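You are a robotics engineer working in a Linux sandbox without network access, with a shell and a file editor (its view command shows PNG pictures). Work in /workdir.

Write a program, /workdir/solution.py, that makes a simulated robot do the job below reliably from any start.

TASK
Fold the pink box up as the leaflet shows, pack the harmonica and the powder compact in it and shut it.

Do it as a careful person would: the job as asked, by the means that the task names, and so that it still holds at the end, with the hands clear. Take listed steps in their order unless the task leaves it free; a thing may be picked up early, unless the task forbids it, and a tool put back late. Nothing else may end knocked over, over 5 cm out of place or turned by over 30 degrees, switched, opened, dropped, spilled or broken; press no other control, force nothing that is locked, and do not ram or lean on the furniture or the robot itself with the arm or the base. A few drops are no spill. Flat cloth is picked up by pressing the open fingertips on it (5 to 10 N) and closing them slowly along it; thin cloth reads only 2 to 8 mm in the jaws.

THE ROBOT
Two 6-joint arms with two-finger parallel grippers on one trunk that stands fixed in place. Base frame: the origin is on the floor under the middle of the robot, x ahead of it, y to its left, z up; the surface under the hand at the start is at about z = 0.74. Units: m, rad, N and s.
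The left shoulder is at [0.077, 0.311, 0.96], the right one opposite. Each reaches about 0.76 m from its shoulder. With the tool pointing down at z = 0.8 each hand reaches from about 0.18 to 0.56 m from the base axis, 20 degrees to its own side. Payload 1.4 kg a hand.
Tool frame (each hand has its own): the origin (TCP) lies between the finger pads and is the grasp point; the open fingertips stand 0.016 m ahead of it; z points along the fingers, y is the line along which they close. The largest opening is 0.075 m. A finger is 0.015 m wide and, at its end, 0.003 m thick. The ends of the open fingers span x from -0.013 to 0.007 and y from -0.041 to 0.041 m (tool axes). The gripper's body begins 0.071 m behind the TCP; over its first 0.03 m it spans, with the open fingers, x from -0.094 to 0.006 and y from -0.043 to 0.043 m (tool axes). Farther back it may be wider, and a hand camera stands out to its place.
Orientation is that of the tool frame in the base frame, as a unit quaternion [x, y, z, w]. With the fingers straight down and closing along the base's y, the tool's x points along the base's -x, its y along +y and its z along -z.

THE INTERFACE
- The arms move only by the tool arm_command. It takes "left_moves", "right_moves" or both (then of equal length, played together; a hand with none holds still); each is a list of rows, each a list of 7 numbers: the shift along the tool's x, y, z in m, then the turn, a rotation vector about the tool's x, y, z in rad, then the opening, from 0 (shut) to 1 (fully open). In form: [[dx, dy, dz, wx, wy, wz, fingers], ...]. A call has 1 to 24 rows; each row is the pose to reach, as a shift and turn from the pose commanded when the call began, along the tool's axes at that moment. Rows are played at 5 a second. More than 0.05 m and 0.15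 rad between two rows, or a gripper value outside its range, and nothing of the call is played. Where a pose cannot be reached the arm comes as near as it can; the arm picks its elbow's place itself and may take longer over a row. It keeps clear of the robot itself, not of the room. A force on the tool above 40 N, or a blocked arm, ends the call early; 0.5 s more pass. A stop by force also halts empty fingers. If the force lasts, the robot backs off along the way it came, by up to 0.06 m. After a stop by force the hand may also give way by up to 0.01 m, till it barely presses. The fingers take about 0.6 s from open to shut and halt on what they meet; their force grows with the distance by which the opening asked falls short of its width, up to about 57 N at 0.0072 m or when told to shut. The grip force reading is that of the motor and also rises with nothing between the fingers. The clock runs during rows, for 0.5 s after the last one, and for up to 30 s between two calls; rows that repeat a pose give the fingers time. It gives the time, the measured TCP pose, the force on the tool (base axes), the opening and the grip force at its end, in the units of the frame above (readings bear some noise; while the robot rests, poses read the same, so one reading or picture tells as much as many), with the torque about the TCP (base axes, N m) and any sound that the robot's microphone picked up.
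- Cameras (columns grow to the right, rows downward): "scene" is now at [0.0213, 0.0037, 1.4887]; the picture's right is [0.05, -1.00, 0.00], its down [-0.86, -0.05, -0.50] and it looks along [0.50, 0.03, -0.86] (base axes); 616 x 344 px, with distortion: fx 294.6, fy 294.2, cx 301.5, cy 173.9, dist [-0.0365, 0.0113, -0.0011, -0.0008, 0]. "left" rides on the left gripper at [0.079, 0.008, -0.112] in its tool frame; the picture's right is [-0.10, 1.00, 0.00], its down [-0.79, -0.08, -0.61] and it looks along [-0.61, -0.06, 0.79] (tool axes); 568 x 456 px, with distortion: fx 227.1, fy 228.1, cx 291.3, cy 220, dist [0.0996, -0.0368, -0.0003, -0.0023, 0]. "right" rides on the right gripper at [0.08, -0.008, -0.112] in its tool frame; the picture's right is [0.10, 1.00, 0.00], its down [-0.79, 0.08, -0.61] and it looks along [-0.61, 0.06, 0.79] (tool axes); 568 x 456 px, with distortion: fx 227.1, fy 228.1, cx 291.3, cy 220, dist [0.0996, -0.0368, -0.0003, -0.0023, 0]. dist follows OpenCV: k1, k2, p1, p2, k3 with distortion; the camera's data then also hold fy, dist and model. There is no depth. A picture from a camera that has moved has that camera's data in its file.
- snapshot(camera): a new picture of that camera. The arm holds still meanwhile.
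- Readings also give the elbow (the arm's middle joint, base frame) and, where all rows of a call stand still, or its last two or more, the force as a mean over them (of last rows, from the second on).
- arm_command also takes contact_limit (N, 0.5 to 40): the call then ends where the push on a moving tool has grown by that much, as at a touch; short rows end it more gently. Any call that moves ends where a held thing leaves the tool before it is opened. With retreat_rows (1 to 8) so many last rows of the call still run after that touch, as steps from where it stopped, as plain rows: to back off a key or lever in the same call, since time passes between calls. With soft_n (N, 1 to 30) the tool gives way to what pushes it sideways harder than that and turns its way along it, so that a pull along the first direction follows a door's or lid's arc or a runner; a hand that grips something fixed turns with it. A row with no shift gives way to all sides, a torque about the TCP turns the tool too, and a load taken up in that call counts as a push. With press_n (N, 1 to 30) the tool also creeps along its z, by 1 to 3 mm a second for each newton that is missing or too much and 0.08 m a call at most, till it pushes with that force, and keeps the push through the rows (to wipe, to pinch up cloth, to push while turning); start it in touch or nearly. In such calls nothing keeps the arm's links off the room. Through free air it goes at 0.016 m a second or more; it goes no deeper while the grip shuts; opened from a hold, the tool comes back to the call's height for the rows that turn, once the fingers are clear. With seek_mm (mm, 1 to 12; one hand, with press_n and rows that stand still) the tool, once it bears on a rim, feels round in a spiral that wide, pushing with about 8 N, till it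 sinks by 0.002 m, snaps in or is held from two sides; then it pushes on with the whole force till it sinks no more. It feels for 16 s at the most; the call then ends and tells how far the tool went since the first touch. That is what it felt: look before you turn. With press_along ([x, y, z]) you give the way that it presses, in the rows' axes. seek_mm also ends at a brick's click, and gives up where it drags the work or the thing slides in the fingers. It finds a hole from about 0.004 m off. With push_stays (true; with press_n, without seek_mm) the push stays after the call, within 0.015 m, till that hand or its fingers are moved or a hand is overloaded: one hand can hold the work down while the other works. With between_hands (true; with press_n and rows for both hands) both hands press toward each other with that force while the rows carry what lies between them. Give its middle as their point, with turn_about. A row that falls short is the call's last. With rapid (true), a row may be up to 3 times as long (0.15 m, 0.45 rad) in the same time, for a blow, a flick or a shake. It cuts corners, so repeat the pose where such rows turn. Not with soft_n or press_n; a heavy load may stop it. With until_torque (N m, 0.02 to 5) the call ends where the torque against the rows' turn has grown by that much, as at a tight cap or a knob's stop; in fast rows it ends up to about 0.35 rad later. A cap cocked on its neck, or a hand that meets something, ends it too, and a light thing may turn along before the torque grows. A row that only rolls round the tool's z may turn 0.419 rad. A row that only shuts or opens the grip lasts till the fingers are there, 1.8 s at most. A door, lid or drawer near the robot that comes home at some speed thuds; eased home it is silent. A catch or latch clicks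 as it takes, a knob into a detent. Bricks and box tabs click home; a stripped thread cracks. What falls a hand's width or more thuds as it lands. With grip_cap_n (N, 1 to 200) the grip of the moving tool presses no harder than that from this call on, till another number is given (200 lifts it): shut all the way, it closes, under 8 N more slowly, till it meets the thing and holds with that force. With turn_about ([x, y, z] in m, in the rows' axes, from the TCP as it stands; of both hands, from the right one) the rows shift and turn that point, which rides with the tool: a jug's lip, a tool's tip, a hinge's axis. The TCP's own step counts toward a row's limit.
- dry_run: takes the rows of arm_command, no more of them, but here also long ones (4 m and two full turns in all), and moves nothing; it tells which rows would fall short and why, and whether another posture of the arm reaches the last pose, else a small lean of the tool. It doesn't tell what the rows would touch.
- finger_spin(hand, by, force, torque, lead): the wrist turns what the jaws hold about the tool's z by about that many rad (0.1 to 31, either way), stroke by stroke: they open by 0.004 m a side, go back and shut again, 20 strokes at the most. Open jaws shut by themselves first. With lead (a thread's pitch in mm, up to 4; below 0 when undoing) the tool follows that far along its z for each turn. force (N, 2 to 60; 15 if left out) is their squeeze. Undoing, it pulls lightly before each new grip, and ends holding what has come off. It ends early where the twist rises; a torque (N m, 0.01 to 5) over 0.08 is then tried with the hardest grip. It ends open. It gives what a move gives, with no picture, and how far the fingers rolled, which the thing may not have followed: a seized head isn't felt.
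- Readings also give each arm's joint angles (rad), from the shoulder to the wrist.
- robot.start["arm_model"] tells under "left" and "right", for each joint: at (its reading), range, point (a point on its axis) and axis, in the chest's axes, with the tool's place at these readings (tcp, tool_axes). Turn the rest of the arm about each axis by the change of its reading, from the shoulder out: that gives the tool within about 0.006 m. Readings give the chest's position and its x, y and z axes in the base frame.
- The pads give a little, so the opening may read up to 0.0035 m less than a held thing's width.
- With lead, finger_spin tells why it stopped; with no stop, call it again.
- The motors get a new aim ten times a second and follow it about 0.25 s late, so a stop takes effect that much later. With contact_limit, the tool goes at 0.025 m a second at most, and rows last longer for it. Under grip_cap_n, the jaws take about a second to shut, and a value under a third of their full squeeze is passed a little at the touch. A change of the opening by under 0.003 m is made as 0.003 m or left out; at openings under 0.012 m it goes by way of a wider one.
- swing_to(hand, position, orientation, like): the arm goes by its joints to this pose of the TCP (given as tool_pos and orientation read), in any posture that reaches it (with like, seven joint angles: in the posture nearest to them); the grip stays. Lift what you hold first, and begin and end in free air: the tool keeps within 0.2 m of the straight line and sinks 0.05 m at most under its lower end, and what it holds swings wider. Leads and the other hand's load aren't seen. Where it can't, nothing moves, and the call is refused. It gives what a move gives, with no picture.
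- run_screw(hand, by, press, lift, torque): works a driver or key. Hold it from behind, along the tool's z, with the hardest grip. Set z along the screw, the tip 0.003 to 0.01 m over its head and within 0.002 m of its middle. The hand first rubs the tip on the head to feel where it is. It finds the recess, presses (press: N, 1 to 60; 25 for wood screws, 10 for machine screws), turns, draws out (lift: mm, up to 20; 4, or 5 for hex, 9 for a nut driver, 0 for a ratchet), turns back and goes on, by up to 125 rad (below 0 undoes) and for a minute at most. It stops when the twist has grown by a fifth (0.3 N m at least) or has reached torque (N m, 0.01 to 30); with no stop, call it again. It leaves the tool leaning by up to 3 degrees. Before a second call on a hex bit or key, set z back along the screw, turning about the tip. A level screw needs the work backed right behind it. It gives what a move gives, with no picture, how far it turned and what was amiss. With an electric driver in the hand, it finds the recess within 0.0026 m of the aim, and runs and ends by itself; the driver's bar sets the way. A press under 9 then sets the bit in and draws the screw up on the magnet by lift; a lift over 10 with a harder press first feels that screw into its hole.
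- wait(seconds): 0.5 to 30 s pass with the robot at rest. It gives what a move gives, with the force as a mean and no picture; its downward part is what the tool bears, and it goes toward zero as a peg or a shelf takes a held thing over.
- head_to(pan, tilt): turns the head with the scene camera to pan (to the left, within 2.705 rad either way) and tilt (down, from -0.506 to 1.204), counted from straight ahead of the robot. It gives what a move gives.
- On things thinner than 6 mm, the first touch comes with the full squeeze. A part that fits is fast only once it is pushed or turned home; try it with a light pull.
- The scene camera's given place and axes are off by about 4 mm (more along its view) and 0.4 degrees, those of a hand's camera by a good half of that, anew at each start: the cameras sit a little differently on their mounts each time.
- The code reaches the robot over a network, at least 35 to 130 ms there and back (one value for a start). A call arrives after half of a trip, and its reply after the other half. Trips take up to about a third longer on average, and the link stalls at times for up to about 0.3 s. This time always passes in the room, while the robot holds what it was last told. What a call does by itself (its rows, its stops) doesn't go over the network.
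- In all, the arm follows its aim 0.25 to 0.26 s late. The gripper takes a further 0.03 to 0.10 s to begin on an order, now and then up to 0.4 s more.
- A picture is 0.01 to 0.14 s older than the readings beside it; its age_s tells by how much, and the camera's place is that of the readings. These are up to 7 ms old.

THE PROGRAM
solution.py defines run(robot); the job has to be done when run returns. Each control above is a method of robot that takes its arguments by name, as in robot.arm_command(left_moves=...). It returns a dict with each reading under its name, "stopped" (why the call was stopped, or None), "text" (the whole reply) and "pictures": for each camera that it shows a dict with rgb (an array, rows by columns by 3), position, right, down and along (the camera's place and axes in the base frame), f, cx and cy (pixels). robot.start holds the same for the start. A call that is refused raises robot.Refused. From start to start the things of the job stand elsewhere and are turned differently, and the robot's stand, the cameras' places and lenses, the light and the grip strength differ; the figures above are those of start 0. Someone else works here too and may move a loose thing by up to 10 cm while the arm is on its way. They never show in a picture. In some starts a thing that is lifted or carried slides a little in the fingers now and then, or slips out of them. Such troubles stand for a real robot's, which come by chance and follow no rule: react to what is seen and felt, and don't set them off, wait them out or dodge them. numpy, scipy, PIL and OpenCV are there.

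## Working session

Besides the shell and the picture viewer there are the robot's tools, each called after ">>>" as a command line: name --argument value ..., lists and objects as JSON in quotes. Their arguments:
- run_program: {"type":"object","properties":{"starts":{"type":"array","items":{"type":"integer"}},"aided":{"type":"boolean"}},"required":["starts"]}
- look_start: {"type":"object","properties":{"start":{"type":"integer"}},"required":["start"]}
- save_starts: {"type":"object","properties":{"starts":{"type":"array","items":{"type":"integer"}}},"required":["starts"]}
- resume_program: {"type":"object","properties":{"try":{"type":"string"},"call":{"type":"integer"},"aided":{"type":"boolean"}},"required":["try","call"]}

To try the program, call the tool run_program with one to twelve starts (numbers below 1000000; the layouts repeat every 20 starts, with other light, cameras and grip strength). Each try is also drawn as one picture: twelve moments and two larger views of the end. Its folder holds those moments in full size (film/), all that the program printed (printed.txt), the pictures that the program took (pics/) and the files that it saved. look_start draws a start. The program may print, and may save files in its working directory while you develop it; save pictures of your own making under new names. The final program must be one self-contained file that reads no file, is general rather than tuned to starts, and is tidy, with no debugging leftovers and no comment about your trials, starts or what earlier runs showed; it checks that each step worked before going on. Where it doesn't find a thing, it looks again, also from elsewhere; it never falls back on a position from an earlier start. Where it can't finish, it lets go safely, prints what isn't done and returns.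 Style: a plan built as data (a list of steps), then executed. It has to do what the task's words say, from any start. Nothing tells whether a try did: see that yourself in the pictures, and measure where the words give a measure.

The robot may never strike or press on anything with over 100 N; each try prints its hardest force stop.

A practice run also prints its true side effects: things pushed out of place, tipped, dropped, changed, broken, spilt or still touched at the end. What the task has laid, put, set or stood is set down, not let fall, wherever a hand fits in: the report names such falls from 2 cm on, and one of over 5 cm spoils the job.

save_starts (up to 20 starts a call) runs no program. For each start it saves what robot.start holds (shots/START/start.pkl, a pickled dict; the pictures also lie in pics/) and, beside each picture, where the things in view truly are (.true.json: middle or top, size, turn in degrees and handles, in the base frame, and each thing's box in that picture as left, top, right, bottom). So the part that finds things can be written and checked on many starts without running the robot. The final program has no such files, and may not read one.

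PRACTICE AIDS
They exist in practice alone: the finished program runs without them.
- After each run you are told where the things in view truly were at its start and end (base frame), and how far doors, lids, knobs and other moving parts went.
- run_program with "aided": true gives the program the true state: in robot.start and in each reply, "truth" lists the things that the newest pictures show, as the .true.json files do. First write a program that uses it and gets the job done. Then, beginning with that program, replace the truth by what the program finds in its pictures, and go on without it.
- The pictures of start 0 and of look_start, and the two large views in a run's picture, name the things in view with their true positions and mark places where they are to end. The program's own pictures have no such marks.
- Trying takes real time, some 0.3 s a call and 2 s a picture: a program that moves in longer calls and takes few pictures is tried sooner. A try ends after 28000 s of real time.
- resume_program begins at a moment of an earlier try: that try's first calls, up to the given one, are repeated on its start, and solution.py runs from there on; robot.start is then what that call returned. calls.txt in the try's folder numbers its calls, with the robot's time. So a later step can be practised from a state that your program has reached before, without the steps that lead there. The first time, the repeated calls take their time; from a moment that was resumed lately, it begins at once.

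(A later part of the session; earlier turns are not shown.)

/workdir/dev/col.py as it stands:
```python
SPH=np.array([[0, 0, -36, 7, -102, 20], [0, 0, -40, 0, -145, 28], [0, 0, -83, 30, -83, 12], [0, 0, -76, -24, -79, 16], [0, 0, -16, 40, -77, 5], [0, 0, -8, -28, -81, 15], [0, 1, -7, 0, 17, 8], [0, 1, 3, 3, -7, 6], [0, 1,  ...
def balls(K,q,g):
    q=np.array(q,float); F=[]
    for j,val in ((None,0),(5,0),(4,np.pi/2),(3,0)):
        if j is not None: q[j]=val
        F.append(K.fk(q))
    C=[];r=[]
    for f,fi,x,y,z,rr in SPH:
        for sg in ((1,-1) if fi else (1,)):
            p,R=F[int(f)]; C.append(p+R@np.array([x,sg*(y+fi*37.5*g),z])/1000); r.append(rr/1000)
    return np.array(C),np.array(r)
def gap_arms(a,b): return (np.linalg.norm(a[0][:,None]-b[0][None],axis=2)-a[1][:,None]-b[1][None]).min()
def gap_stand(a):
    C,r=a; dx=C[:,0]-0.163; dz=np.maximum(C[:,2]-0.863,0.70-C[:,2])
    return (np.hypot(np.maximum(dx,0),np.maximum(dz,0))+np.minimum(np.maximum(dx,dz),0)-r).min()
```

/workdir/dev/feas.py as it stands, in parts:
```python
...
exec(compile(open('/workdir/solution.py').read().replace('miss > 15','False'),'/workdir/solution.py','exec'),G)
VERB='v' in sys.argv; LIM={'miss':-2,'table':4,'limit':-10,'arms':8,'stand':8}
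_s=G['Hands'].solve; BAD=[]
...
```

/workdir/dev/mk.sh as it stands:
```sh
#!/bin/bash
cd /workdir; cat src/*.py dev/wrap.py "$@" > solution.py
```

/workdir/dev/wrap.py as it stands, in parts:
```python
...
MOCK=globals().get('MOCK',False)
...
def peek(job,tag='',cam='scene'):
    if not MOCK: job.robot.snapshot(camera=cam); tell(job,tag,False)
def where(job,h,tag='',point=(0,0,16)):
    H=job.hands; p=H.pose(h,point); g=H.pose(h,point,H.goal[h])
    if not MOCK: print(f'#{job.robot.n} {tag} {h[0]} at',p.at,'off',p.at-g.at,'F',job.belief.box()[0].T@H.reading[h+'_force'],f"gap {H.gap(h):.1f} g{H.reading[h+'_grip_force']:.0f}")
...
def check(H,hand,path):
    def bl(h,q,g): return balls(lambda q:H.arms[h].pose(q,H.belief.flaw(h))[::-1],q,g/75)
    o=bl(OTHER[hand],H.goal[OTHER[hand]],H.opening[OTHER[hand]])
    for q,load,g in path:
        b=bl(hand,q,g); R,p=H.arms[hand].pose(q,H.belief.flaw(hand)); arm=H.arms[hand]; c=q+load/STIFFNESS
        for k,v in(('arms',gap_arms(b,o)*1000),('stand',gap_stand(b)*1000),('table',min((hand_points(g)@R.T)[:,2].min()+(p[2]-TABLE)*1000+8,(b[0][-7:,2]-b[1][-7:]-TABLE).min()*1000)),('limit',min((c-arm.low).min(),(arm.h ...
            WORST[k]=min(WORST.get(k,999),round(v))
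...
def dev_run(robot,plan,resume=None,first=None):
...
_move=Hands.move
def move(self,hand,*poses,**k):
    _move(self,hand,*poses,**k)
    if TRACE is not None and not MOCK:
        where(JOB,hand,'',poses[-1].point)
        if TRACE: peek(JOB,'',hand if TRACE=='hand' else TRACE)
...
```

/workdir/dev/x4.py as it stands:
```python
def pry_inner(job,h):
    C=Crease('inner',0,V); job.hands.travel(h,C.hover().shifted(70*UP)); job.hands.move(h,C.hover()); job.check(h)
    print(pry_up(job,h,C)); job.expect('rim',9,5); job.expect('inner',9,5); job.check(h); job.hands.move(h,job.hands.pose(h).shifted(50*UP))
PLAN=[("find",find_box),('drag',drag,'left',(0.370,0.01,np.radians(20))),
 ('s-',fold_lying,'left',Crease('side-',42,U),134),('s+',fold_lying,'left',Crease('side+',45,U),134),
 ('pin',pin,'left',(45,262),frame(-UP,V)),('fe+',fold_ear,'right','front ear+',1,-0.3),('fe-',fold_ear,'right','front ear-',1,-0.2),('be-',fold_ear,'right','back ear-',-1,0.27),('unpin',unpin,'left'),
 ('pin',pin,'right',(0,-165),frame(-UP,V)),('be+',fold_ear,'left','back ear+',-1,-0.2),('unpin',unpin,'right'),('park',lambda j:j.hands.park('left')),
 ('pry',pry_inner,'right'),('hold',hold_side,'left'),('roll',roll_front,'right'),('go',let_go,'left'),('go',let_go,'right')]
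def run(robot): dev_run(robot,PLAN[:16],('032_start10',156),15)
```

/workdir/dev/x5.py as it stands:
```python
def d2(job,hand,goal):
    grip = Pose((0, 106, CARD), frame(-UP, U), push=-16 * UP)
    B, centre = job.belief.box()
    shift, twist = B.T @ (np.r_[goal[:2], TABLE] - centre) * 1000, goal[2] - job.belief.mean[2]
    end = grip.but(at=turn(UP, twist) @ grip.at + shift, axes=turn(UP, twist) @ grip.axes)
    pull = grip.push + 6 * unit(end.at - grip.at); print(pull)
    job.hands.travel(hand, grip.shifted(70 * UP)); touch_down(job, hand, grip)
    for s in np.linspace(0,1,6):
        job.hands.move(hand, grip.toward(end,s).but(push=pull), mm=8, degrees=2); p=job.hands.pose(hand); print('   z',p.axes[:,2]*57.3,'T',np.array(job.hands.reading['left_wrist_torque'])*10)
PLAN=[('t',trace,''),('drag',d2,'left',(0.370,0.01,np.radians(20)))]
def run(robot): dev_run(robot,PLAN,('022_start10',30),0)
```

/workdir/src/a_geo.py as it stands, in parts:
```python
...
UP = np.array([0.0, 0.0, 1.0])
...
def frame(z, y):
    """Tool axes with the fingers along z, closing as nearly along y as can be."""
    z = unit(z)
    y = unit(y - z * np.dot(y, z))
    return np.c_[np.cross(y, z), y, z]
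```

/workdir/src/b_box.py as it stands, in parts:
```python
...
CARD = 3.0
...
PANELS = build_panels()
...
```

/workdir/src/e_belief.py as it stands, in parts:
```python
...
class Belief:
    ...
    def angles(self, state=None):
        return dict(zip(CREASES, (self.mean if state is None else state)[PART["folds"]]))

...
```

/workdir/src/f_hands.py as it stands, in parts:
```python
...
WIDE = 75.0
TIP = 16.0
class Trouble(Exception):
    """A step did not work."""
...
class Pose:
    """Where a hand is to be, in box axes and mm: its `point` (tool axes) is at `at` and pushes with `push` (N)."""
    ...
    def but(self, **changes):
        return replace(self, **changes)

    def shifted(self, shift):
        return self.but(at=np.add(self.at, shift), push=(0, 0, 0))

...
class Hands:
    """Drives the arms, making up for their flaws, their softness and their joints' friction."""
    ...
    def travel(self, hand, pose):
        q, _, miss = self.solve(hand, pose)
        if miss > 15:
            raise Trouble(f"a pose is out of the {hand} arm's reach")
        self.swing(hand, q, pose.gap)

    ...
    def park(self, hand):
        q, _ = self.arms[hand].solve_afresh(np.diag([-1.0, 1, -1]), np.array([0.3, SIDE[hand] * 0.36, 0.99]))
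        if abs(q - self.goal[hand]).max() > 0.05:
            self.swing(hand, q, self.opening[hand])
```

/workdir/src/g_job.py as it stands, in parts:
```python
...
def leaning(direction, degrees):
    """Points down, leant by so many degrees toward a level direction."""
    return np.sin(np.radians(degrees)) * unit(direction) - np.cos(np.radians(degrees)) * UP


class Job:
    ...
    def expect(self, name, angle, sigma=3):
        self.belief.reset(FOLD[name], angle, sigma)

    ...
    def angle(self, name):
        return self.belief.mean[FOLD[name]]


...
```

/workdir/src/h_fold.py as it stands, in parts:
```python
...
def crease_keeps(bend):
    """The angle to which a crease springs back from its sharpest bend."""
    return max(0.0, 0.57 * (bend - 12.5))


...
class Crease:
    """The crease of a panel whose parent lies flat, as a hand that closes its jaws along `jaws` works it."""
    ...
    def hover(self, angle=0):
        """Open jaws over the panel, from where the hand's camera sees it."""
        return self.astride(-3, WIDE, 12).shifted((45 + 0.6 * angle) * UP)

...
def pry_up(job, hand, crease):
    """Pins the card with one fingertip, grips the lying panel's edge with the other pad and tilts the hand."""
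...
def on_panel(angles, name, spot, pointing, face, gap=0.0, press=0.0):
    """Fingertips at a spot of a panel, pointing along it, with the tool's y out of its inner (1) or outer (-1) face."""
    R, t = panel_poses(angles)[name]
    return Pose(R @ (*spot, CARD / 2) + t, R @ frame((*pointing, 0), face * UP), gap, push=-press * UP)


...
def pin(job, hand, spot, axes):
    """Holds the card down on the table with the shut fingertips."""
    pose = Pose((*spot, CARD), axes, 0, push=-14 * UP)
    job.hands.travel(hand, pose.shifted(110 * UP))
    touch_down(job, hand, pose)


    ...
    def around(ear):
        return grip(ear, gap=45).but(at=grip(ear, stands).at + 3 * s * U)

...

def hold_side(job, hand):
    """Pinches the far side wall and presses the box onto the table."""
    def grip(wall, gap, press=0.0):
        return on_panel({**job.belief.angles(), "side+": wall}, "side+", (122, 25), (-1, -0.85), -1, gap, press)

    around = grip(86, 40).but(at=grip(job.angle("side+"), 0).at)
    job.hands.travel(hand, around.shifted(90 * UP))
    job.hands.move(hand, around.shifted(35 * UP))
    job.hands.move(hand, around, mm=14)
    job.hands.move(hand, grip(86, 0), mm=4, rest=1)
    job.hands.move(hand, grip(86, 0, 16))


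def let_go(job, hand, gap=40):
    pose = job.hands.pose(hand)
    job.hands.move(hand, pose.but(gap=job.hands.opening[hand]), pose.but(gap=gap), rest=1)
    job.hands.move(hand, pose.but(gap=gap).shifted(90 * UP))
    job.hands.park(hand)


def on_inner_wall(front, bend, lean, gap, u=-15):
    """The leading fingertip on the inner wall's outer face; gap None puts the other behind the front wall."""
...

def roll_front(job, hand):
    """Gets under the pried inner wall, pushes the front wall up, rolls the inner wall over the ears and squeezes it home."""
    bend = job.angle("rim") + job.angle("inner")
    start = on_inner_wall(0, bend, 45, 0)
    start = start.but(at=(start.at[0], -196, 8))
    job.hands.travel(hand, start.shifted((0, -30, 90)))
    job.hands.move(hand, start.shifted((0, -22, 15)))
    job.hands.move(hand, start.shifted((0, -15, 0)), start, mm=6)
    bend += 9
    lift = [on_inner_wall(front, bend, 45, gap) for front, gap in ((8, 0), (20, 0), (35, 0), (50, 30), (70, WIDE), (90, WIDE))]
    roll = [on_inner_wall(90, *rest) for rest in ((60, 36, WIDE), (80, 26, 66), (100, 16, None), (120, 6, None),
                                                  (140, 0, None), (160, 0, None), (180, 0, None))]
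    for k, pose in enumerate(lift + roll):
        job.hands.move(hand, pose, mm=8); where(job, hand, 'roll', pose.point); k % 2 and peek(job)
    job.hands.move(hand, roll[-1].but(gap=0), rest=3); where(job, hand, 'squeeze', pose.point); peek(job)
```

```bash
cd /workdir; python3 - <<'E'
s=open('src/h_fold.py').read()
a=s.index("def hold_side"); b=s.index("def let_go")
s=s[:a]+'''def flatten_ear(job, hand, name):
    """Sweeps a back ear round with one finger and squeezes it against its side wall, so that it stays square."""
    side, (u, v), _, _ = PANELS[name]
    s, height = np.sign(u), 36
    root = s * (81.5 + height / np.tan(np.radians(job.angle(side))))

    def finger(inward, behind, gap, push=(0, 0)):
        return Pose((root - s * inward, v + behind, height), frame(leaning(-V, 25), U), gap, (0, -s * gap / 2, TIP),
                    (-s * push[0], push[1], 0))

    job.hands.travel(hand, finger(-26, 44, 0).shifted(90 * UP))
    job.hands.move(hand, finger(-26, 44, 0).shifted(45 * UP))
    job.check(hand)
    job.hands.move(hand, finger(-26, 44, 0), finger(-8, 44, 0), finger(10, 42, 0, (2.5, -1)), finger(32, 30, 0, (1.5, -2)),
                   finger(34, 26, 62, (1, -2.3)), finger(34, 0, 62, (0, -2.5)), finger(28, -26, 56, (-1.5, -2)), mm=10)
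    shut = finger(0, -28, 0).but(at=(s * 82, v - 28, height))
    job.hands.move(hand, shut, mm=4, rest=2)
    held = job.hands.gap(hand) > 4
    job.hands.move(hand, finger(14, -28, 40), finger(40, -10, 70), finger(40, 12, 70), finger(40, 12, 70).shifted(70 * UP), mm=12)
    if not held:
        raise Trouble(f"the {name} slipped from the finger")
    job.expect(name, crease_keeps(175))
    job.check(hand)


def side_grip(job, wall, gap=0.0, press=0.0):
    return on_panel({**job.belief.angles(), "side+": wall}, "side+", (122, 25), (-1, -0.85), -1, gap, press)


def hold_side(job, hand):
    """Pinches the far side wall, as it leans, and presses the box onto the table."""
    wall = job.angle("side+")
    job.hands.travel(hand, side_grip(job, wall + 10, 40).shifted(90 * UP))
    job.hands.move(hand, side_grip(job, wall + 10, 40).shifted(35 * UP))
    job.hands.move(hand, side_grip(job, wall + 5, 40), mm=14)
    job.hands.move(hand, side_grip(job, wall + 5), mm=4, rest=1)
    job.hands.move(hand, side_grip(job, wall + 5, 0, 16))


def stand_side(job, hand):
    job.hands.move(hand, side_grip(job, 90, 0, 16), degrees=4)


'''+s[b:]
a=s.index("def roll_front")
s=s[:a]+'''def raise_front(job, hand):
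    """Gets under the pried inner wall and pushes the front wall up by it."""
    bend = job.angle("rim") + job.angle("inner")
    start = on_inner_wall(0, bend, 45, 0)
    start = start.but(at=(start.at[0], -196, 8))
    job.hands.travel(hand, start.shifted((0, -30, 90)))
    job.hands.move(hand, start.shifted((0, -22, 15)))
    job.hands.move(hand, start.shifted((0, -15, 0)), start, mm=6)
    bend += 12
    for k, (front, gap) in enumerate(((8, 0), (20, 0), (35, 0), (50, 30), (70, WIDE), (90, WIDE))):
        pose = on_inner_wall(front, bend, 45, gap).but(push=3 * leaning(V, 150 - front))
        job.hands.move(hand, pose, mm=8); where(job, hand, 'lift', pose.point); peek(job)


def roll_in(job, hand):
    """Rolls the inner wall over the ears and squeezes it home."""
    roll = [on_inner_wall(90, *rest) for rest in ((60, 36, WIDE), (80, 26, 66), (100, 16, None), (120, 6, None),
                                                  (140, 0, None), (160, 0, None), (180, 0, None))]
    for k, pose in enumerate(roll):
        job.hands.move(hand, pose, mm=8); where(job, hand, 'roll', pose.point); peek(job)
    job.hands.move(hand, roll[-1].but(gap=0), rest=3); where(job, hand, 'squeeze', pose.point); peek(job)
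'''
open('src/h_fold.py','w').write(s)
s=open('dev/x4.py').read()
a=s.index("('be-',fold_ear")
s=s[:a]+'''('unpin',unpin,'left'),
 ('pin',pin,'right',(0,-125),frame(-UP,-U)),('be+',flatten_ear,'left','back ear+'),('be-',flatten_ear,'left','back ear-'),('unpin',unpin,'right'),('park',lambda j:j.hands.park('left')),
 ('pry',pry_inner,'right'),('hold',hold_side,'left'),('raise',raise_front,'right'),('stand',stand_side,'left'),('roll',roll_in,'right'),('go',let_go,'left'),('go',let_go,'right')]
def run(robot): dev_run(robot,PLAN[:16],('031_start10',113),7)
'''
open('dev/x4.py','w').write(s)
s=open('src/h_fold.py').read()
s=s.replace('''    """Holds the card down on the table with the shut fingertips."""
    pose = Pose((*spot, CARD), axes, 0, push=-14 * UP)''','''    """Holds the card down on the table with the open fingertips."""
    pose = Pose((*spot, CARD), axes, push=-18 * UP)''')
open('src/h_fold.py','w').write(s)
E
dev/mk.sh dev/x4.py; OMP_NUM_THREADS=1 python3 dev/feas.py 376,-45/10/40,21 v
```

```text
     fe+ 1 8 r [  99. -107.  125.] [-0.03, 0.29, -0.96] [0.48, 1.11, 0.51, 1.51, 1.28, -1.43]
True
(376.0, -45.0, 21.0) fe+ m-8 | be- s-7
     fe+ 1 4 r [  99. -107.  125.] [-0.03, 0.29, -0.96] [0.48, 1.2, 0.33, 1.51, 1.28, -1.45]
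True
(376.0, 10.0, 21.0) fe+ m-4 | be- s-4
     fe+ 1 8 r [  99. -107.  125.] [-0.03, 0.29, -0.96] [0.48, 1.11, 0.51, 1.51, 1.28, -1.43]
True
(376.0, 40.0, 21.0) fe+ m-8 | be- s-7
```

```bash
cd /workdir; sed -i 's/frame(leaning(-V, 25), U), gap, (0, -s \* gap/frame(leaning(-V, 14), U), gap, (0, -s * gap/' src/h_fold.py; dev/mk.sh dev/x4.py; OMP_NUM_THREADS=1 python3 dev/feas.py 376,10,21 v
```

```text
     fe+ 1 4 r [  99. -107.  125.] [-0.03, 0.29, -0.96] [0.48, 1.2, 0.33, 1.51, 1.28, -1.45]
True
(376.0, 10.0, 21.0) fe+ m-4
```

>>> resume_program --try "031_start10" --call 113 --aided true

```text
start 10: the program ran to its end; ended at 229 s after 9 calls; force stops 0; side effects: parcel box front is still touched; parcel box right back ear is still touched; parcel box right front ear is still touched; parcel box left front ear is still touched; picture: runs/034_start10/film.png
truly, at the start (base frame, m): pink box middle [0.351, 0.054, 0.741], turned 23.0 degrees; harmonica middle [0.589, 0.187, 0.749], turned -7.0 degrees; pink box inside top [0.35, 0.056, 0.743], turned 23.0 degrees; powder compact middle [0.608, -0.156, 0.748], turned -63.0 degrees; cedar ring middle [0.335, 0.505, 0.79], turned -81.0 degrees; folded orange t-shirt middle [0.336, 0.51, 0.771], turned -89.0 degrees; folded red t-shirt middle [0.335, 0.502, 0.75], turned -91.0 degrees; pink box left front ear middle [0.29, -0.084, 0.741], turned to -0.0 degrees (shut 90.0, open 0.0); pink box wall top middle [0.406, -0.074, 0.741], turned to -0.0 degrees (shut 90.0, open 0.0); pink box inner wall middle [0.419, -0.104, 0.741], turned to -0.0 degrees (shut 90.0, open 0.0); pink box front wall middle [0.393, -0.044, 0.741], turned to -0.0 degrees (shut 90.0, open 0.0); pink box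 left side middle [0.249, 0.01, 0.741], turned to -0.0 degrees (shut 90.0, open 0.0); pink box right front ear middle [0.494, 0.004, 0.741], turned to -0.0 degrees (shut 90.0, open 0.0); pink box lid flap middle [0.232, 0.333, 0.741], turned to 0.0 degrees (shut 90.0, open 0.0); pink box left back ear middle [0.209, 0.105, 0.741], turned to 0.0 degrees (shut 90.0, open 0.0); blue shorts middle [0.571, 0.48, 0.775], its own corners (two of the hem, then the upper outer ends) [[0.522, 0.496, 0.745], [0.564, 0.38, 0.745], [0.605, 0.428, 0.745], [0.602, 0.473, 0.745]], the middle of its top edge [0.665, 0.509, 0.749], 26% lying open
truly, at the end (base frame, m): pink box middle [0.379, 0.018, 0.741], turned 23.0 degrees; harmonica middle [0.589, 0.187, 0.749], turned -7.0 degrees; pink box inside top [0.378, 0.02, 0.743], turned 23.0 degrees; pink box front wall middle [0.42, -0.08, 0.741], turned to -0.0 degrees (shut 90.0, open 0.0); pink box wall top middle [0.432, -0.111, 0.741], turned to 0.4 degrees (shut 90.0, open 0.0); pink box right back ear middle [0.428, 0.087, 0.771], turned to 163.0 degrees (shut 90.0, open 0.0); pink box inner wall middle [0.445, -0.141, 0.742], turned to -0.0 degrees (shut 90.0, open 0.0); pink box right side middle [0.454, 0.049, 0.771], turned to 91.7 degrees (shut 90.0, open 0.0); pink box right front ear middle [0.453, -0.024, 0.77], turned to 102.7 degrees (shut 90.0, open 0.0); pink box left front ear middle [0.348, -0.063, 0.775], turned to 110.6 degrees (shut 90.0, open 0.0); pink box back wall middle [0.338, 0.116, 0.742], turned to 0.0 degrees (shut 90.0, open 0.0); pink box left side middle [0.299, -0.015, 0.771], turned to 79.8 degrees (shut 90.0, open 0.0); pink box right lid wing middle [0.39, 0.251, 0.742], turned to 1.2 degrees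 (shut 90.0, open 0.0); pink box lid middle [0.3, 0.209, 0.742], turned to -0.0 degrees (shut 90.0, open 0.0); pink box left back ear middle [0.259, 0.079, 0.77], turned to -1.2 degrees (shut 90.0, open 0.0); pink box left lid wing middle [0.207, 0.175, 0.742], turned to 0.1 degrees (shut 90.0, open 0.0)
truly, parts that move: pink box left front ear turns from 90 (shut) to 0 (open) degrees: -0 at the start, -0 to 110.8 on the way, 110.6 at the end; pink box wall top turns from 90 (shut) to 0 (open) degrees: -0 at the start, -0 to 0.4 on the way, 0.4 at the end; pink box inner wall turns from 90 (shut) to 0 (open) degrees: -0 at the start, -0 to -0 on the way, -0 at the end; pink box front wall turns from 90 (shut) to 0 (open) degrees: -0 at the start, -0 to 0.6 on the way, -0 at the end; pink box left side turns from 90 (shut) to 0 (open) degrees: -0 at the start, -0 to 79.9 on the way, 79.8 at the end; pink box right front ear turns from 90 (shut) to 0 (open) degrees: -0 at the start, -0 to 112.4 on the way, 102.7 at the end; pink box lid flap turns from 90 (shut) to 0 (open) degrees: 0 at the start, 0 to 0.2 on the way, 0.2 at the end; pink box left back ear turns from 90 (shut) to 0 (open) degrees: 0 at the start, -1.2 to 0 on the way, -1.2 at the end
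== 7 unpin @113 t=206.4
== 8 pin @115 t=210.6
== 9 be+ @118 t=219.0
#121 l(59, 213) REJECTED box(380,19,22) err[ 0.1 -5.5  0.1] fe+=112/78 fe-=111/73 s+=73/71 s-=80/70
  #122 ! left hand out of reach, approached as far as the arm can: row 21 (row 21: the arm would meet the other arm; short by 0.003 m and 0.0 rad)
FAILED in be+ Trouble('the left arm was stopped: a pose is out of reach')
```

```bash
cd /workdir; sed -i "s/pose = Pose((\*spot, CARD), axes, push=-18 \* UP)/pose = Pose((*spot, CARD), axes, 56, push=-18 * UP)/" src/h_fold.py; sed -i "s/(0,-125),frame(-UP,-U)/(0,-163),frame(-UP,V)/; s/(45,262),frame(-UP,V)/(35,255),frame(-UP,V)/" dev/x4.py; sed -i "s/'arms':8,'stand':8/'arms':25,'stand':15/" dev/feas.py; dev/mk.sh dev/x4.py; OMP_NUM_THREADS=1 python3 dev/feas.py 376,-45/10/40,21
```

```text
True
(376.0, -45.0, 21.0) fe+ m-8 | be- s8 | roll a23
True
(376.0, 10.0, 21.0) fe+ m-4 | be- s12 | roll a23
True
(376.0, 40.0, 21.0) fe+ m-8 | be- s8 | roll a23
```

>>> resume_program --try "031_start10" --call 113 --aided true

```text
start 10: the program ran to its end; ended at 294 s after 53 calls; force stops 0; side effects: parcel box is still touched; parcel box inner is still touched; parcel box right side is still touched; parcel box right back ear is still touched; picture: runs/035_start10/film.png
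truly, at the start (base frame, m): pink box middle [0.351, 0.054, 0.741], turned 23.0 degrees; harmonica middle [0.589, 0.187, 0.749], turned -7.0 degrees; pink box inside top [0.35, 0.056, 0.743], turned 23.0 degrees; powder compact middle [0.608, -0.156, 0.748], turned -63.0 degrees; cedar ring middle [0.335, 0.505, 0.79], turned -81.0 degrees; folded orange t-shirt middle [0.336, 0.51, 0.771], turned -89.0 degrees; folded red t-shirt middle [0.335, 0.502, 0.75], turned -91.0 degrees; pink box left front ear middle [0.29, -0.084, 0.741], turned to -0.0 degrees (shut 90.0, open 0.0); pink box wall top middle [0.406, -0.074, 0.741], turned to -0.0 degrees (shut 90.0, open 0.0); pink box inner wall middle [0.419, -0.104, 0.741], turned to -0.0 degrees (shut 90.0, open 0.0); pink box front wall middle [0.393, -0.044, 0.741], turned to -0.0 degrees (shut 90.0, open 0.0); pink box left side middle [0.249, 0.01, 0.741], turned to -0.0 degrees (shut 90.0, open 0.0); pink box right front ear middle [0.494, 0.004, 0.741], turned to -0.0 degrees (shut 90.0, open 0.0); pink box lid flap middle [0.232, 0.333, 0.741], turned to 0.0 degrees (shut 90.0, open 0.0); pink box left back ear middle [0.209, 0.105, 0.741], turned to 0.0 degrees (shut 90.0, open 0.0); blue shorts middle [0.571, 0.48, 0.775], its own corners (two of the hem, then the upper outer ends) [[0.522, 0.496, 0.745], [0.564, 0.38, 0.745], [0.605, 0.428, 0.745], [0.602, 0.473, 0.745]], the middle of its top edge [0.665, 0.509, 0.749], 26% lying open
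truly, at the end (base frame, m): pink box middle [0.372, 0.039, 0.741], turned 24.0 degrees; harmonica middle [0.589, 0.187, 0.749], turned -7.0 degrees; pink box inside top [0.371, 0.041, 0.743], turned 24.0 degrees; powder compact middle [0.608, -0.156, 0.748], turned -63.0 degrees; pink box wall top middle [0.408, -0.042, 0.803], turned to 10.4 degrees (shut 90.0, open 0.0); pink box inner wall middle [0.402, -0.029, 0.831], turned to 31.9 degrees (shut 90.0, open 0.0); pink box right side middle [0.464, 0.08, 0.764], turned to 48.1 degrees (shut 90.0, open 0.0); pink box right back ear middle [0.411, 0.156, 0.779], turned to 53.8 degrees (shut 90.0, open 0.0); pink box front wall middle [0.405, -0.037, 0.771], turned to 77.9 degrees (shut 90.0, open 0.0); pink box left front ear middle [0.339, -0.06, 0.782], turned to 83.0 degrees (shut 90.0, open 0.0); pink box back wall middle [0.328, 0.136, 0.742], turned to 0.1 degrees (shut 90.0, open 0.0); pink box right front ear middle [0.475, 0.001, 0.783], turned to 83.4 degrees (shut 90.0, open 0.0); pink box left side middle [0.284, 0.0, 0.767], turned to 60.8 degrees (shut 90.0, open 0.0); pink box left back ear middle [0.278, 0.077, 0.782], turned to 91.6 degrees (shut 90.0, open 0.0); pink box right lid wing middle [0.377, 0.272, 0.742], turned to 1.4 degrees (shut 90.0, open 0.0); pink box lid middle [0.287, 0.228, 0.742], turned to -0.1 degrees (shut 90.0, open 0.0)
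truly, parts that move: pink box left front ear turns from 90 (shut) to 0 (open) degrees: -0 at the start, -0 to 83 on the way, 83 at the end; pink box wall top turns from 90 (shut) to 0 (open) degrees: -0 at the start, -0.6 to 12.5 on the way, 10.4 at the end; pink box inner wall turns from 90 (shut) to 0 (open) degrees: -0 at the start, -0.3 to 42.3 on the way, 31.9 at the end; pink box front wall turns from 90 (shut) to 0 (open) degrees: -0 at the start, -0.5 to 77.9 on the way, 77.9 at the end; pink box left side turns from 90 (shut) to 0 (open) degrees: -0 at the start, -0 to 87.5 on the way, 60.8 at the end; pink box right front ear turns from 90 (shut) to 0 (open) degrees: -0 at the start, -0 to 120.8 on the way, 83.4 at the end; pink box lid flap turns from 90 (shut) to 0 (open) degrees: 0 at the start, 0 to 0.2 on the way, 0.2 at the end; pink box left back ear turns from 90 (shut) to 0 (open) degrees: 0 at the start, -1.2 to 172.1 on the way, 91.6 at the end
== 7 unpin @113 t=206.4
== 8 pin @115 t=210.5
== 9 be+ @118 t=216.4
#121 l(96, 207) box(380,18,22) err[ 2.1 -5.1 -0.3]
#125 l(95, 215) box(380,18,22) err[ 3.1 -4.6  0.2] be+=92/93 s+=62/71
== 10 be- @125 t=231.4
#128 l(73, 193) box(380,18,22) err[-0.1 -6.3  0.3] s+=62/71
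#132 l(90, 222) box(382,19,22) err[ 0.7 -4.7  0. ] be-=92/93 s-=61/70 s+=62/71
== 11 unpin @132 t=245.8
== 12 park @134 t=250.8
== 13 pry @135 t=253.6
#138 r(117, 175) box(382,19,22) err[-0.7 -4.4 -0.2] s+=62/71 s-=61/70
True
#145 r(82, 153) box(379,26,23) err[-0.4 -4.   0.2] inner=16/8 rim=0/7 s-=61/70 s+=57/71
== 14 hold @146 t=270.6
== 15 raise @151 t=280.2
#155 lift r at [ -16.3 -173.7   45.2] off [-1.3  3.4  9.7] F [ 7.3 -5.4 -4.2] gap 0.0 g37
#156  box(383,33,30) be+=67 s+=51 inner=30 rim=9 front=6
#157 lift r at [ -18.4 -162.    60.6] off [-3.4  5.8  4.9] F [ 7.6 -4.6 -3. ] gap 0.0 g37
#158  box(382,34,29,tilt2) be+=64 s+=53 inner=33 rim=11 front=11
#159 lift r at [ -18.3 -148.1   80.2] off [-3.3  2.6  2.7] F [ 1.4 -3.4 -1.3] gap 0.0 g38
#160  box(378,37,27,tilt10) s+=58 front=16 back=3
#161 lift r at [ -18.8 -126.1   95.9] off [-3.8  2.4  1.8] F [ 3.3 -5.9 -2.7] gap 30.0 g0
#162  box(376,37,26,tilt8) be+=61 inner=36 s+=56 front=34
#163 lift r at [-20.7 -90.4 106.6] off [-5.7  3.3  0.3] F [ 6.7 -5.2 -2.1] gap 74.5 g0
#164  box(372,39,24,tilt3) inner=33 s+=51 be+=54 front=56 back=0
#165 lift r at [-19.3 -53.6 104.1] off [-4.3  3.2 -1.7] F [-1.2 -1.5 -0.2] gap 74.5 g0
#166  box(372,39,24) s+=48 front=78 fe-=83 fe+=83
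== end @166 t=294.3
```

```bash
cd /workdir; python3 - <<'E'
s=open('src/h_fold.py').read()
a=s.index('''    wall = job.angle("side+")
    job.hands.travel''');b=s.index("def stand_side")
s=s[:a]+'''    around = side_grip(job, 72, 70)
    job.hands.travel(hand, around.shifted(90 * UP))
    job.hands.move(hand, around.shifted(40 * UP))
    job.check(hand)
    job.hands.move(hand, around, mm=14)
    job.hands.move(hand, side_grip(job, 72), rest=2)
    if job.hands.gap(hand) < 0.8:
        raise Trouble("the jaws missed the side wall")
    job.hands.move(hand, side_grip(job, 72, 0, 16))


'''+s[b:]
s=s.replace('''    job.expect(name, crease_keeps(175))
''','''    job.expect(name, crease_keeps(175))
    job.expect(side, 62, 4)
''')
open('src/h_fold.py','w').write(s)
E
cat > dev/x4.py <<'E'
def pry_inner(job,h):
    C=Crease('inner',-20,V); job.hands.travel(h,C.hover().shifted(70*UP)); job.hands.move(h,C.hover()); job.check(h)
    print(pry_up(job,h,C)); job.expect('rim',1,1); job.expect('inner',17,2); job.check(h); job.hands.move(h,job.hands.pose(h).shifted(50*UP))
park=lambda j,h:j.hands.park(h)
PLAN=[("find",find_box),('drag',drag,'left',(0.370,0.01,np.radians(20))),
 ('s-',fold_lying,'left',Crease('side-',42,U),134),('s+',fold_lying,'left',Crease('side+',45,U),134),('park',park,'left'),
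 ('pin',pin,'right',(0,-163),frame(-UP,V)),('be+',flatten_ear,'left','back ear+'),('be-',flatten_ear,'left','back ear-'),('park',park,'left'),('unpin',unpin,'right'),
 ('pry',pry_inner,'right'),('park',park,'right'),
 ('pin',pin,'left',(35,255),frame(-UP,V)),('fe+',fold_ear,'right','front ear+',1,-0.3),('fe-',fold_ear,'right','front ear-',1,-0.2),('park',park,'right'),('unpin',unpin,'left'),
 ('hold',hold_side,'left'),('raise',raise_front,'right'),('stand',stand_side,'left'),('roll',roll_in,'right'),('go',let_go,'left'),('go',let_go,'right')]
def run(robot): dev_run(robot,PLAN[:19],('031_start10',92),4)
E
dev/mk.sh dev/x4.py; OMP_NUM_THREADS=1 python3 dev/feas.py 376,10,21
```

```text
True
(376.0, 10.0, 21.0) be- s12 | fe+ m-5 | roll a23
```

>>> resume_program --try "031_start10" --call 92 --aided true

```text
start 10: the program ran to its end; ended at 185 s after 10 calls; force stops 0; side effects: parcel box front is still touched; parcel box inner is still touched; picture: runs/036_start10/film.png
truly, at the start (base frame, m): pink box middle [0.351, 0.054, 0.741], turned 23.0 degrees; harmonica middle [0.589, 0.187, 0.749], turned -7.0 degrees; pink box inside top [0.35, 0.056, 0.743], turned 23.0 degrees; powder compact middle [0.608, -0.156, 0.748], turned -63.0 degrees; cedar ring middle [0.335, 0.505, 0.79], turned -81.0 degrees; folded orange t-shirt middle [0.336, 0.51, 0.771], turned -89.0 degrees; folded red t-shirt middle [0.335, 0.502, 0.75], turned -91.0 degrees; pink box left front ear middle [0.29, -0.084, 0.741], turned to -0.0 degrees (shut 90.0, open 0.0); pink box wall top middle [0.406, -0.074, 0.741], turned to -0.0 degrees (shut 90.0, open 0.0); pink box inner wall middle [0.419, -0.104, 0.741], turned to -0.0 degrees (shut 90.0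, open 0.0); pink box front wall middle [0.393, -0.044, 0.741], turned to -0.0 degrees (shut 90.0, open 0.0); pink box left side middle [0.249, 0.01, 0.741], turned to -0.0 degrees (shut 90.0, open 0.0); pink box right front ear middle [0.494, 0.004, 0.741], turned to -0.0 degrees (shut 90.0, open 0.0); pink box lid flap middle [0.232, 0.333, 0.741], turned to 0.0 degrees (shut 90.0, open 0.0); pink box left back ear middle [0.209, 0.105, 0.741], turned to 0.0 degrees (shut 90.0, open 0.0); blue shorts middle [0.571, 0.48, 0.775], its own corners (two of the hem, then the upper outer ends) [[0.522, 0.496, 0.745], [0.564, 0.38, 0.745], [0.605, 0.428, 0.745], [0.602, 0.473, 0.745]], the middle of its top edge [0.665, 0.509, 0.749], 26% lying open
truly, at the end (base frame, m): pink box middle [0.373, 0.016, 0.742], turned 24.0 degrees; harmonica middle [0.589, 0.187, 0.749], turned -7.0 degrees; pink box inside top [0.373, 0.017, 0.743], turned 24.0 degrees; pink box inner wall middle [0.442, -0.141, 0.741], turned to -0.1 degrees (shut 90.0, open 0.0); pink box wall top middle [0.429, -0.112, 0.741], turned to 0.2 degrees (shut 90.0, open 0.0); pink box front wall middle [0.416, -0.082, 0.742], turned to -0.1 degrees (shut 90.0, open 0.0); pink box right back ear middle [0.416, 0.146, 0.769], turned to 1.5 degrees (shut 90.0, open 0.0); pink box right front ear middle [0.499, -0.041, 0.769], turned to -0.4 degrees (shut 90.0, open 0.0); pink box left front ear middle [0.329, -0.116, 0.768], turned to -0.0 degrees (shut 90.0, open 0.0); pink box right side middle [0.458, 0.053, 0.769], turned to 68.5 degrees (shut 90.0, open 0.0); pink box back wall middle [0.331, 0.113, 0.742], turned to -0.0 degrees (shut 90.0, open 0.0); pink box right lid wing middle [0.38, 0.249,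 0.742], turned to 1.2 degrees (shut 90.0, open 0.0); pink box left side middle [0.288, -0.022, 0.769], turned to 65.5 degrees (shut 90.0, open 0.0); pink box lid middle [0.29, 0.206, 0.741], turned to 0.0 degrees (shut 90.0, open 0.0); pink box left back ear middle [0.246, 0.072, 0.768], turned to -1.2 degrees (shut 90.0, open 0.0); pink box left lid wing middle [0.198, 0.169, 0.742], turned to 0.1 degrees (shut 90.0, open 0.0)
truly, parts that move: pink box left front ear turns from 90 (shut) to 0 (open) degrees: -0 at the start, -0 to -0 on the way, -0 at the end; pink box wall top turns from 90 (shut) to 0 (open) degrees: -0 at the start, -0.1 to 0.3 on the way, 0.2 at the end; pink box inner wall turns from 90 (shut) to 0 (open) degrees: -0 at the start, -0.3 to -0 on the way, -0.1 at the end; pink box front wall turns from 90 (shut) to 0 (open) degrees: -0 at the start, -0.1 to 0.9 on the way, -0.1 at the end; pink box left side turns from 90 (shut) to 0 (open) degrees: -0 at the start, -0 to 126.6 on the way, 65.5 at the end; pink box right front ear turns from 90 (shut) to 0 (open) degrees: -0 at the start, -0.4 to 0.3 on the way, -0.4 at the end; pink box lid flap turns from 90 (shut) to 0 (open) degrees: 0 at the start, 0 to 0 on the way, 0 at the end; pink box left back ear turns from 90 (shut) to 0 (open) degrees: 0 at the start, -2.4 to 0.2 on the way, -1.2 at the end
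== 4 park @92 t=160.0
== 5 pin @93 t=162.8
== 6 be+ @96 t=169.4
#99 l(97, 226) box(379,19,22) err[ 1.4 -6.8 -0.6] s-=66/70
FAILED in be+ Trouble('the back ear+ slipped from the finger')
```

```bash
cd /workdir; cat >> dev/wrap.py <<'E'
def stepwise(job,cam='hand'):
    """every pose of a move becomes its own traced move"""
    def move(self,hand,*poses,**k):
        for p in poses:
            _move(self,hand,p,**k); where(JOB,hand,'',p.point)
            if cam: peek(JOB,'',hand if cam=='hand' else cam)
    if not MOCK: Hands.move=move
E
sed "s/^def run.*/def run(robot): dev_run(robot,[('t',stepwise),PLAN[6]],('036_start10',96),0)/" dev/x4.py > dev/x5.py; dev/mk.sh dev/x5.py
```

```text
(no output)
```

>>> resume_program --try "036_start10" --call 96 --aided true

```text
start 10: the program ran to its end; ended at 192 s after 28 calls; force stops 0; side effects: parcel box front is still touched; parcel box inner is still touched; picture: runs/037_start10/film.png
truly, at the start (base frame, m): pink box middle [0.351, 0.054, 0.741], turned 23.0 degrees; harmonica middle [0.589, 0.187, 0.749], turned -7.0 degrees; pink box inside top [0.35, 0.056, 0.743], turned 23.0 degrees; powder compact middle [0.608, -0.156, 0.748], turned -63.0 degrees; cedar ring middle [0.335, 0.505, 0.79], turned -81.0 degrees; folded orange t-shirt middle [0.336, 0.51, 0.771], turned -89.0 degrees; folded red t-shirt middle [0.335, 0.502, 0.75], turned -91.0 degrees; pink box left front ear middle [0.29, -0.084, 0.741], turned to -0.0 degrees (shut 90.0, open 0.0); pink box wall top middle [0.406, -0.074, 0.741], turned to -0.0 degrees (shut 90.0, open 0.0); pink box inner wall middle [0.419, -0.104, 0.741], turned to -0.0 degrees (shut 90.0, open 0.0); pink box front wall middle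 [0.393, -0.044, 0.741], turned to -0.0 degrees (shut 90.0, open 0.0); pink box left side middle [0.249, 0.01, 0.741], turned to -0.0 degrees (shut 90.0, open 0.0); pink box right front ear middle [0.494, 0.004, 0.741], turned to -0.0 degrees (shut 90.0, open 0.0); pink box lid flap middle [0.232, 0.333, 0.741], turned to 0.0 degrees (shut 90.0, open 0.0); pink box left back ear middle [0.209, 0.105, 0.741], turned to 0.0 degrees (shut 90.0, open 0.0); blue shorts middle [0.571, 0.48, 0.775], its own corners (two of the hem, then the upper outer ends) [[0.522, 0.496, 0.745], [0.564, 0.38, 0.745], [0.605, 0.428, 0.745], [0.602, 0.473, 0.745]], the middle of its top edge [0.665, 0.509, 0.749], 26% lying open
truly, at the end (base frame, m): pink box middle [0.374, 0.016, 0.742], turned 23.0 degrees; harmonica middle [0.589, 0.187, 0.749], turned -7.0 degrees; pink box inside top [0.374, 0.018, 0.743], turned 23.0 degrees; powder compact middle [0.608, -0.156, 0.748], turned -63.0 degrees; pink box inner wall middle [0.442, -0.141, 0.741], turned to -0.2 degrees (shut 90.0, open 0.0); pink box wall top middle [0.43, -0.112, 0.741], turned to 0.2 degrees (shut 90.0, open 0.0); pink box front wall middle [0.416, -0.081, 0.741], turned to -0.0 degrees (shut 90.0, open 0.0); pink box right back ear middle [0.417, 0.147, 0.769], turned to 1.4 degrees (shut 90.0, open 0.0); pink box right front ear middle [0.5, -0.041, 0.769], turned to -0.3 degrees (shut 90.0, open 0.0); pink box left front ear middle [0.329, -0.115, 0.768], turned to -0.0 degrees (shut 90.0, open 0.0); pink box right side middle [0.459, 0.053, 0.769], turned to 68.5 degrees (shut 90.0, open 0.0); pink box back wall middle [0.332, 0.114, 0.742], turned to -0.0 degrees (shut 90.0, open 0.0); pink box right lid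 wing middle [0.382, 0.249, 0.742], turned to 1.2 degrees (shut 90.0, open 0.0); pink box left side middle [0.288, -0.021, 0.769], turned to 65.5 degrees (shut 90.0, open 0.0); pink box lid middle [0.292, 0.206, 0.741], turned to 0.0 degrees (shut 90.0, open 0.0); pink box left back ear middle [0.247, 0.073, 0.768], turned to -1.2 degrees (shut 90.0, open 0.0)
truly, parts that move: pink box left front ear turns from 90 (shut) to 0 (open) degrees: -0 at the start, -0 to -0 on the way, -0 at the end; pink box wall top turns from 90 (shut) to 0 (open) degrees: -0 at the start, -0 to 0.3 on the way, 0.2 at the end; pink box inner wall turns from 90 (shut) to 0 (open) degrees: -0 at the start, -0.2 to -0 on the way, -0.2 at the end; pink box front wall turns from 90 (shut) to 0 (open) degrees: -0 at the start, -0.1 to 0.5 on the way, -0 at the end; pink box left side turns from 90 (shut) to 0 (open) degrees: -0 at the start, -0 to 65.5 on the way, 65.5 at the end; pink box right front ear turns from 90 (shut) to 0 (open) degrees: -0 at the start, -0.4 to -0 on the way, -0.3 at the end; pink box lid flap turns from 90 (shut) to 0 (open) degrees: 0 at the start, 0 to 0 on the way, 0 at the end; pink box left back ear turns from 90 (shut) to 0 (open) degrees: 0 at the start, -1.2 to 0 on the way, -1.2 at the end
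== 0 t @96 t=169.4
== 1 be+ @96 t=169.4
#98  l at [118.9 120.5  77.5] off [-1.3  1.5 -3.5] F [-5.6  4.7  0.1] gap 0.0 g39
#99  box(379,19,22)
#100 l(107, 237) box(379,19,22) err[ 2.7 -6.1 -0.5] s-=66/70
#101  l at [119.5 117.9  35.1] off [-0.6 -1.1 -0.9] F [-0.1 -0.1  1.9] gap 0.0 g39
#102  box(379,19,22)
#103  l at [103.8 119.5  35.9] off [ 1.7  0.5 -0.1] F [ 2.6 -2.1  0.1] gap 0.0 g39
#104  box(379,19,22) be+=2
#105  l at [ 78.  115.7  37.4] off [-6.1 -1.3  1.4] F [ 4.8 -1.8 -0.2] gap 0.0 g39
#106  box(379,19,22) be+=8 s+=92
#107  l at [ 66.6 101.3  38.8] off [ 4.5 -3.7  2.8] F [ 5.3 -0.4 -0.9] gap 0.0 g40
#108  box(379,19,22,tilt1) be+=13 back=-2 s+=104
#109  l at [63.  95.3 38.4] off [ 2.9 -5.7  2.4] F [-3.4  5.1  0.9] gap 61.5 g0
#110  box(376,16,23) be+=8 s+=108
#111  l at [71.1 67.4 39.1] off [11.  -7.6  3.1] F [-3.5  6.4  0.9] gap 61.5 g0
#112  box(376,16,23) be+=2 s+=101
#113  l at [82.8 37.7 41.7] off [ 16.7 -11.3   5.7] F [-3.2  5.   1.6] gap 57.5 g0
#114  box(376,16,23) s+=91
#115  l at [92.5 40.  40.5] off [10.5 -7.   4.5] F [ 3.6 -2.5  0.5] gap 0.0 g40
#116  box(376,16,23) s+=80 back=0
#117  l at [84.3 43.6 37.5] off [ 4.1 -3.4  1.5] F [-3.7  2.2  0.3] gap 40.0 g0
#118  box(376,16,23) s+=91
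#119  l at [69.5 53.5 38.8] off [ 15.4 -11.5   2.8] F [ 5.3 -4.8 -0.3] gap 70.0 g0
#120  box(375,16,23) s+=104
#121  l at [69.8 70.8 39.5] off [ 15.7 -16.2   3.5] F [ 6.6 -7.  -1.3] gap 70.0 g0
#122  box(375,16,23)
#123  l at [ 53.7  89.9 105.2] off [-0.4  2.9 -0.8] F [ 0.4 -0.4 -1.3] gap 70.3 g0
#124  box(374,16,23) s+=68
FAILED in be+ Trouble('the back ear+ slipped from the finger')
```

```bash
cd /workdir; python3 - <<'E'
s=open('src/h_fold.py').read()
s=s.replace('''with the open fingertips."""
    pose = Pose((*spot, CARD), axes, 56, push=-18 * UP)''','''with the shut fingertips."""
    pose = Pose((*spot, CARD), axes, 0, push=-18 * UP)''')
open('src/h_fold.py','w').write(s)
s=open('dev/x4.py').read()
a=s.index(" ('pin',pin,'right'"); b=s.index(" ('hold'")
s=s[:a]+''' ('pry',pry_inner,'right'),('park',park,'right'),
 ('pin',pin,'left',(35,255),frame(-UP,V)),('fe+',fold_ear,'right','front ear+',1,-0.3),('fe-',fold_ear,'right','front ear-',1,-0.2),('park',park,'right'),('unpin',unpin,'left'),
 ('pin',pin,'right',(-10,-124),frame(leaning(V,24),V)),('be-',flatten_ear,'left','back ear-'),('be+',flatten_ear,'left','back ear+'),('unpin',unpin,'right'),
'''+s[b:]
s=s.replace("PLAN[:19]","PLAN[:18]")
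open('dev/x4.py','w').write(s)
E
dev/mk.sh dev/x4.py; OMP_NUM_THREADS=1 python3 dev/feas.py 376,10,21
```

```text
True
(376.0, 10.0, 21.0) fe+ m-4 | be- s12 | roll a23
```

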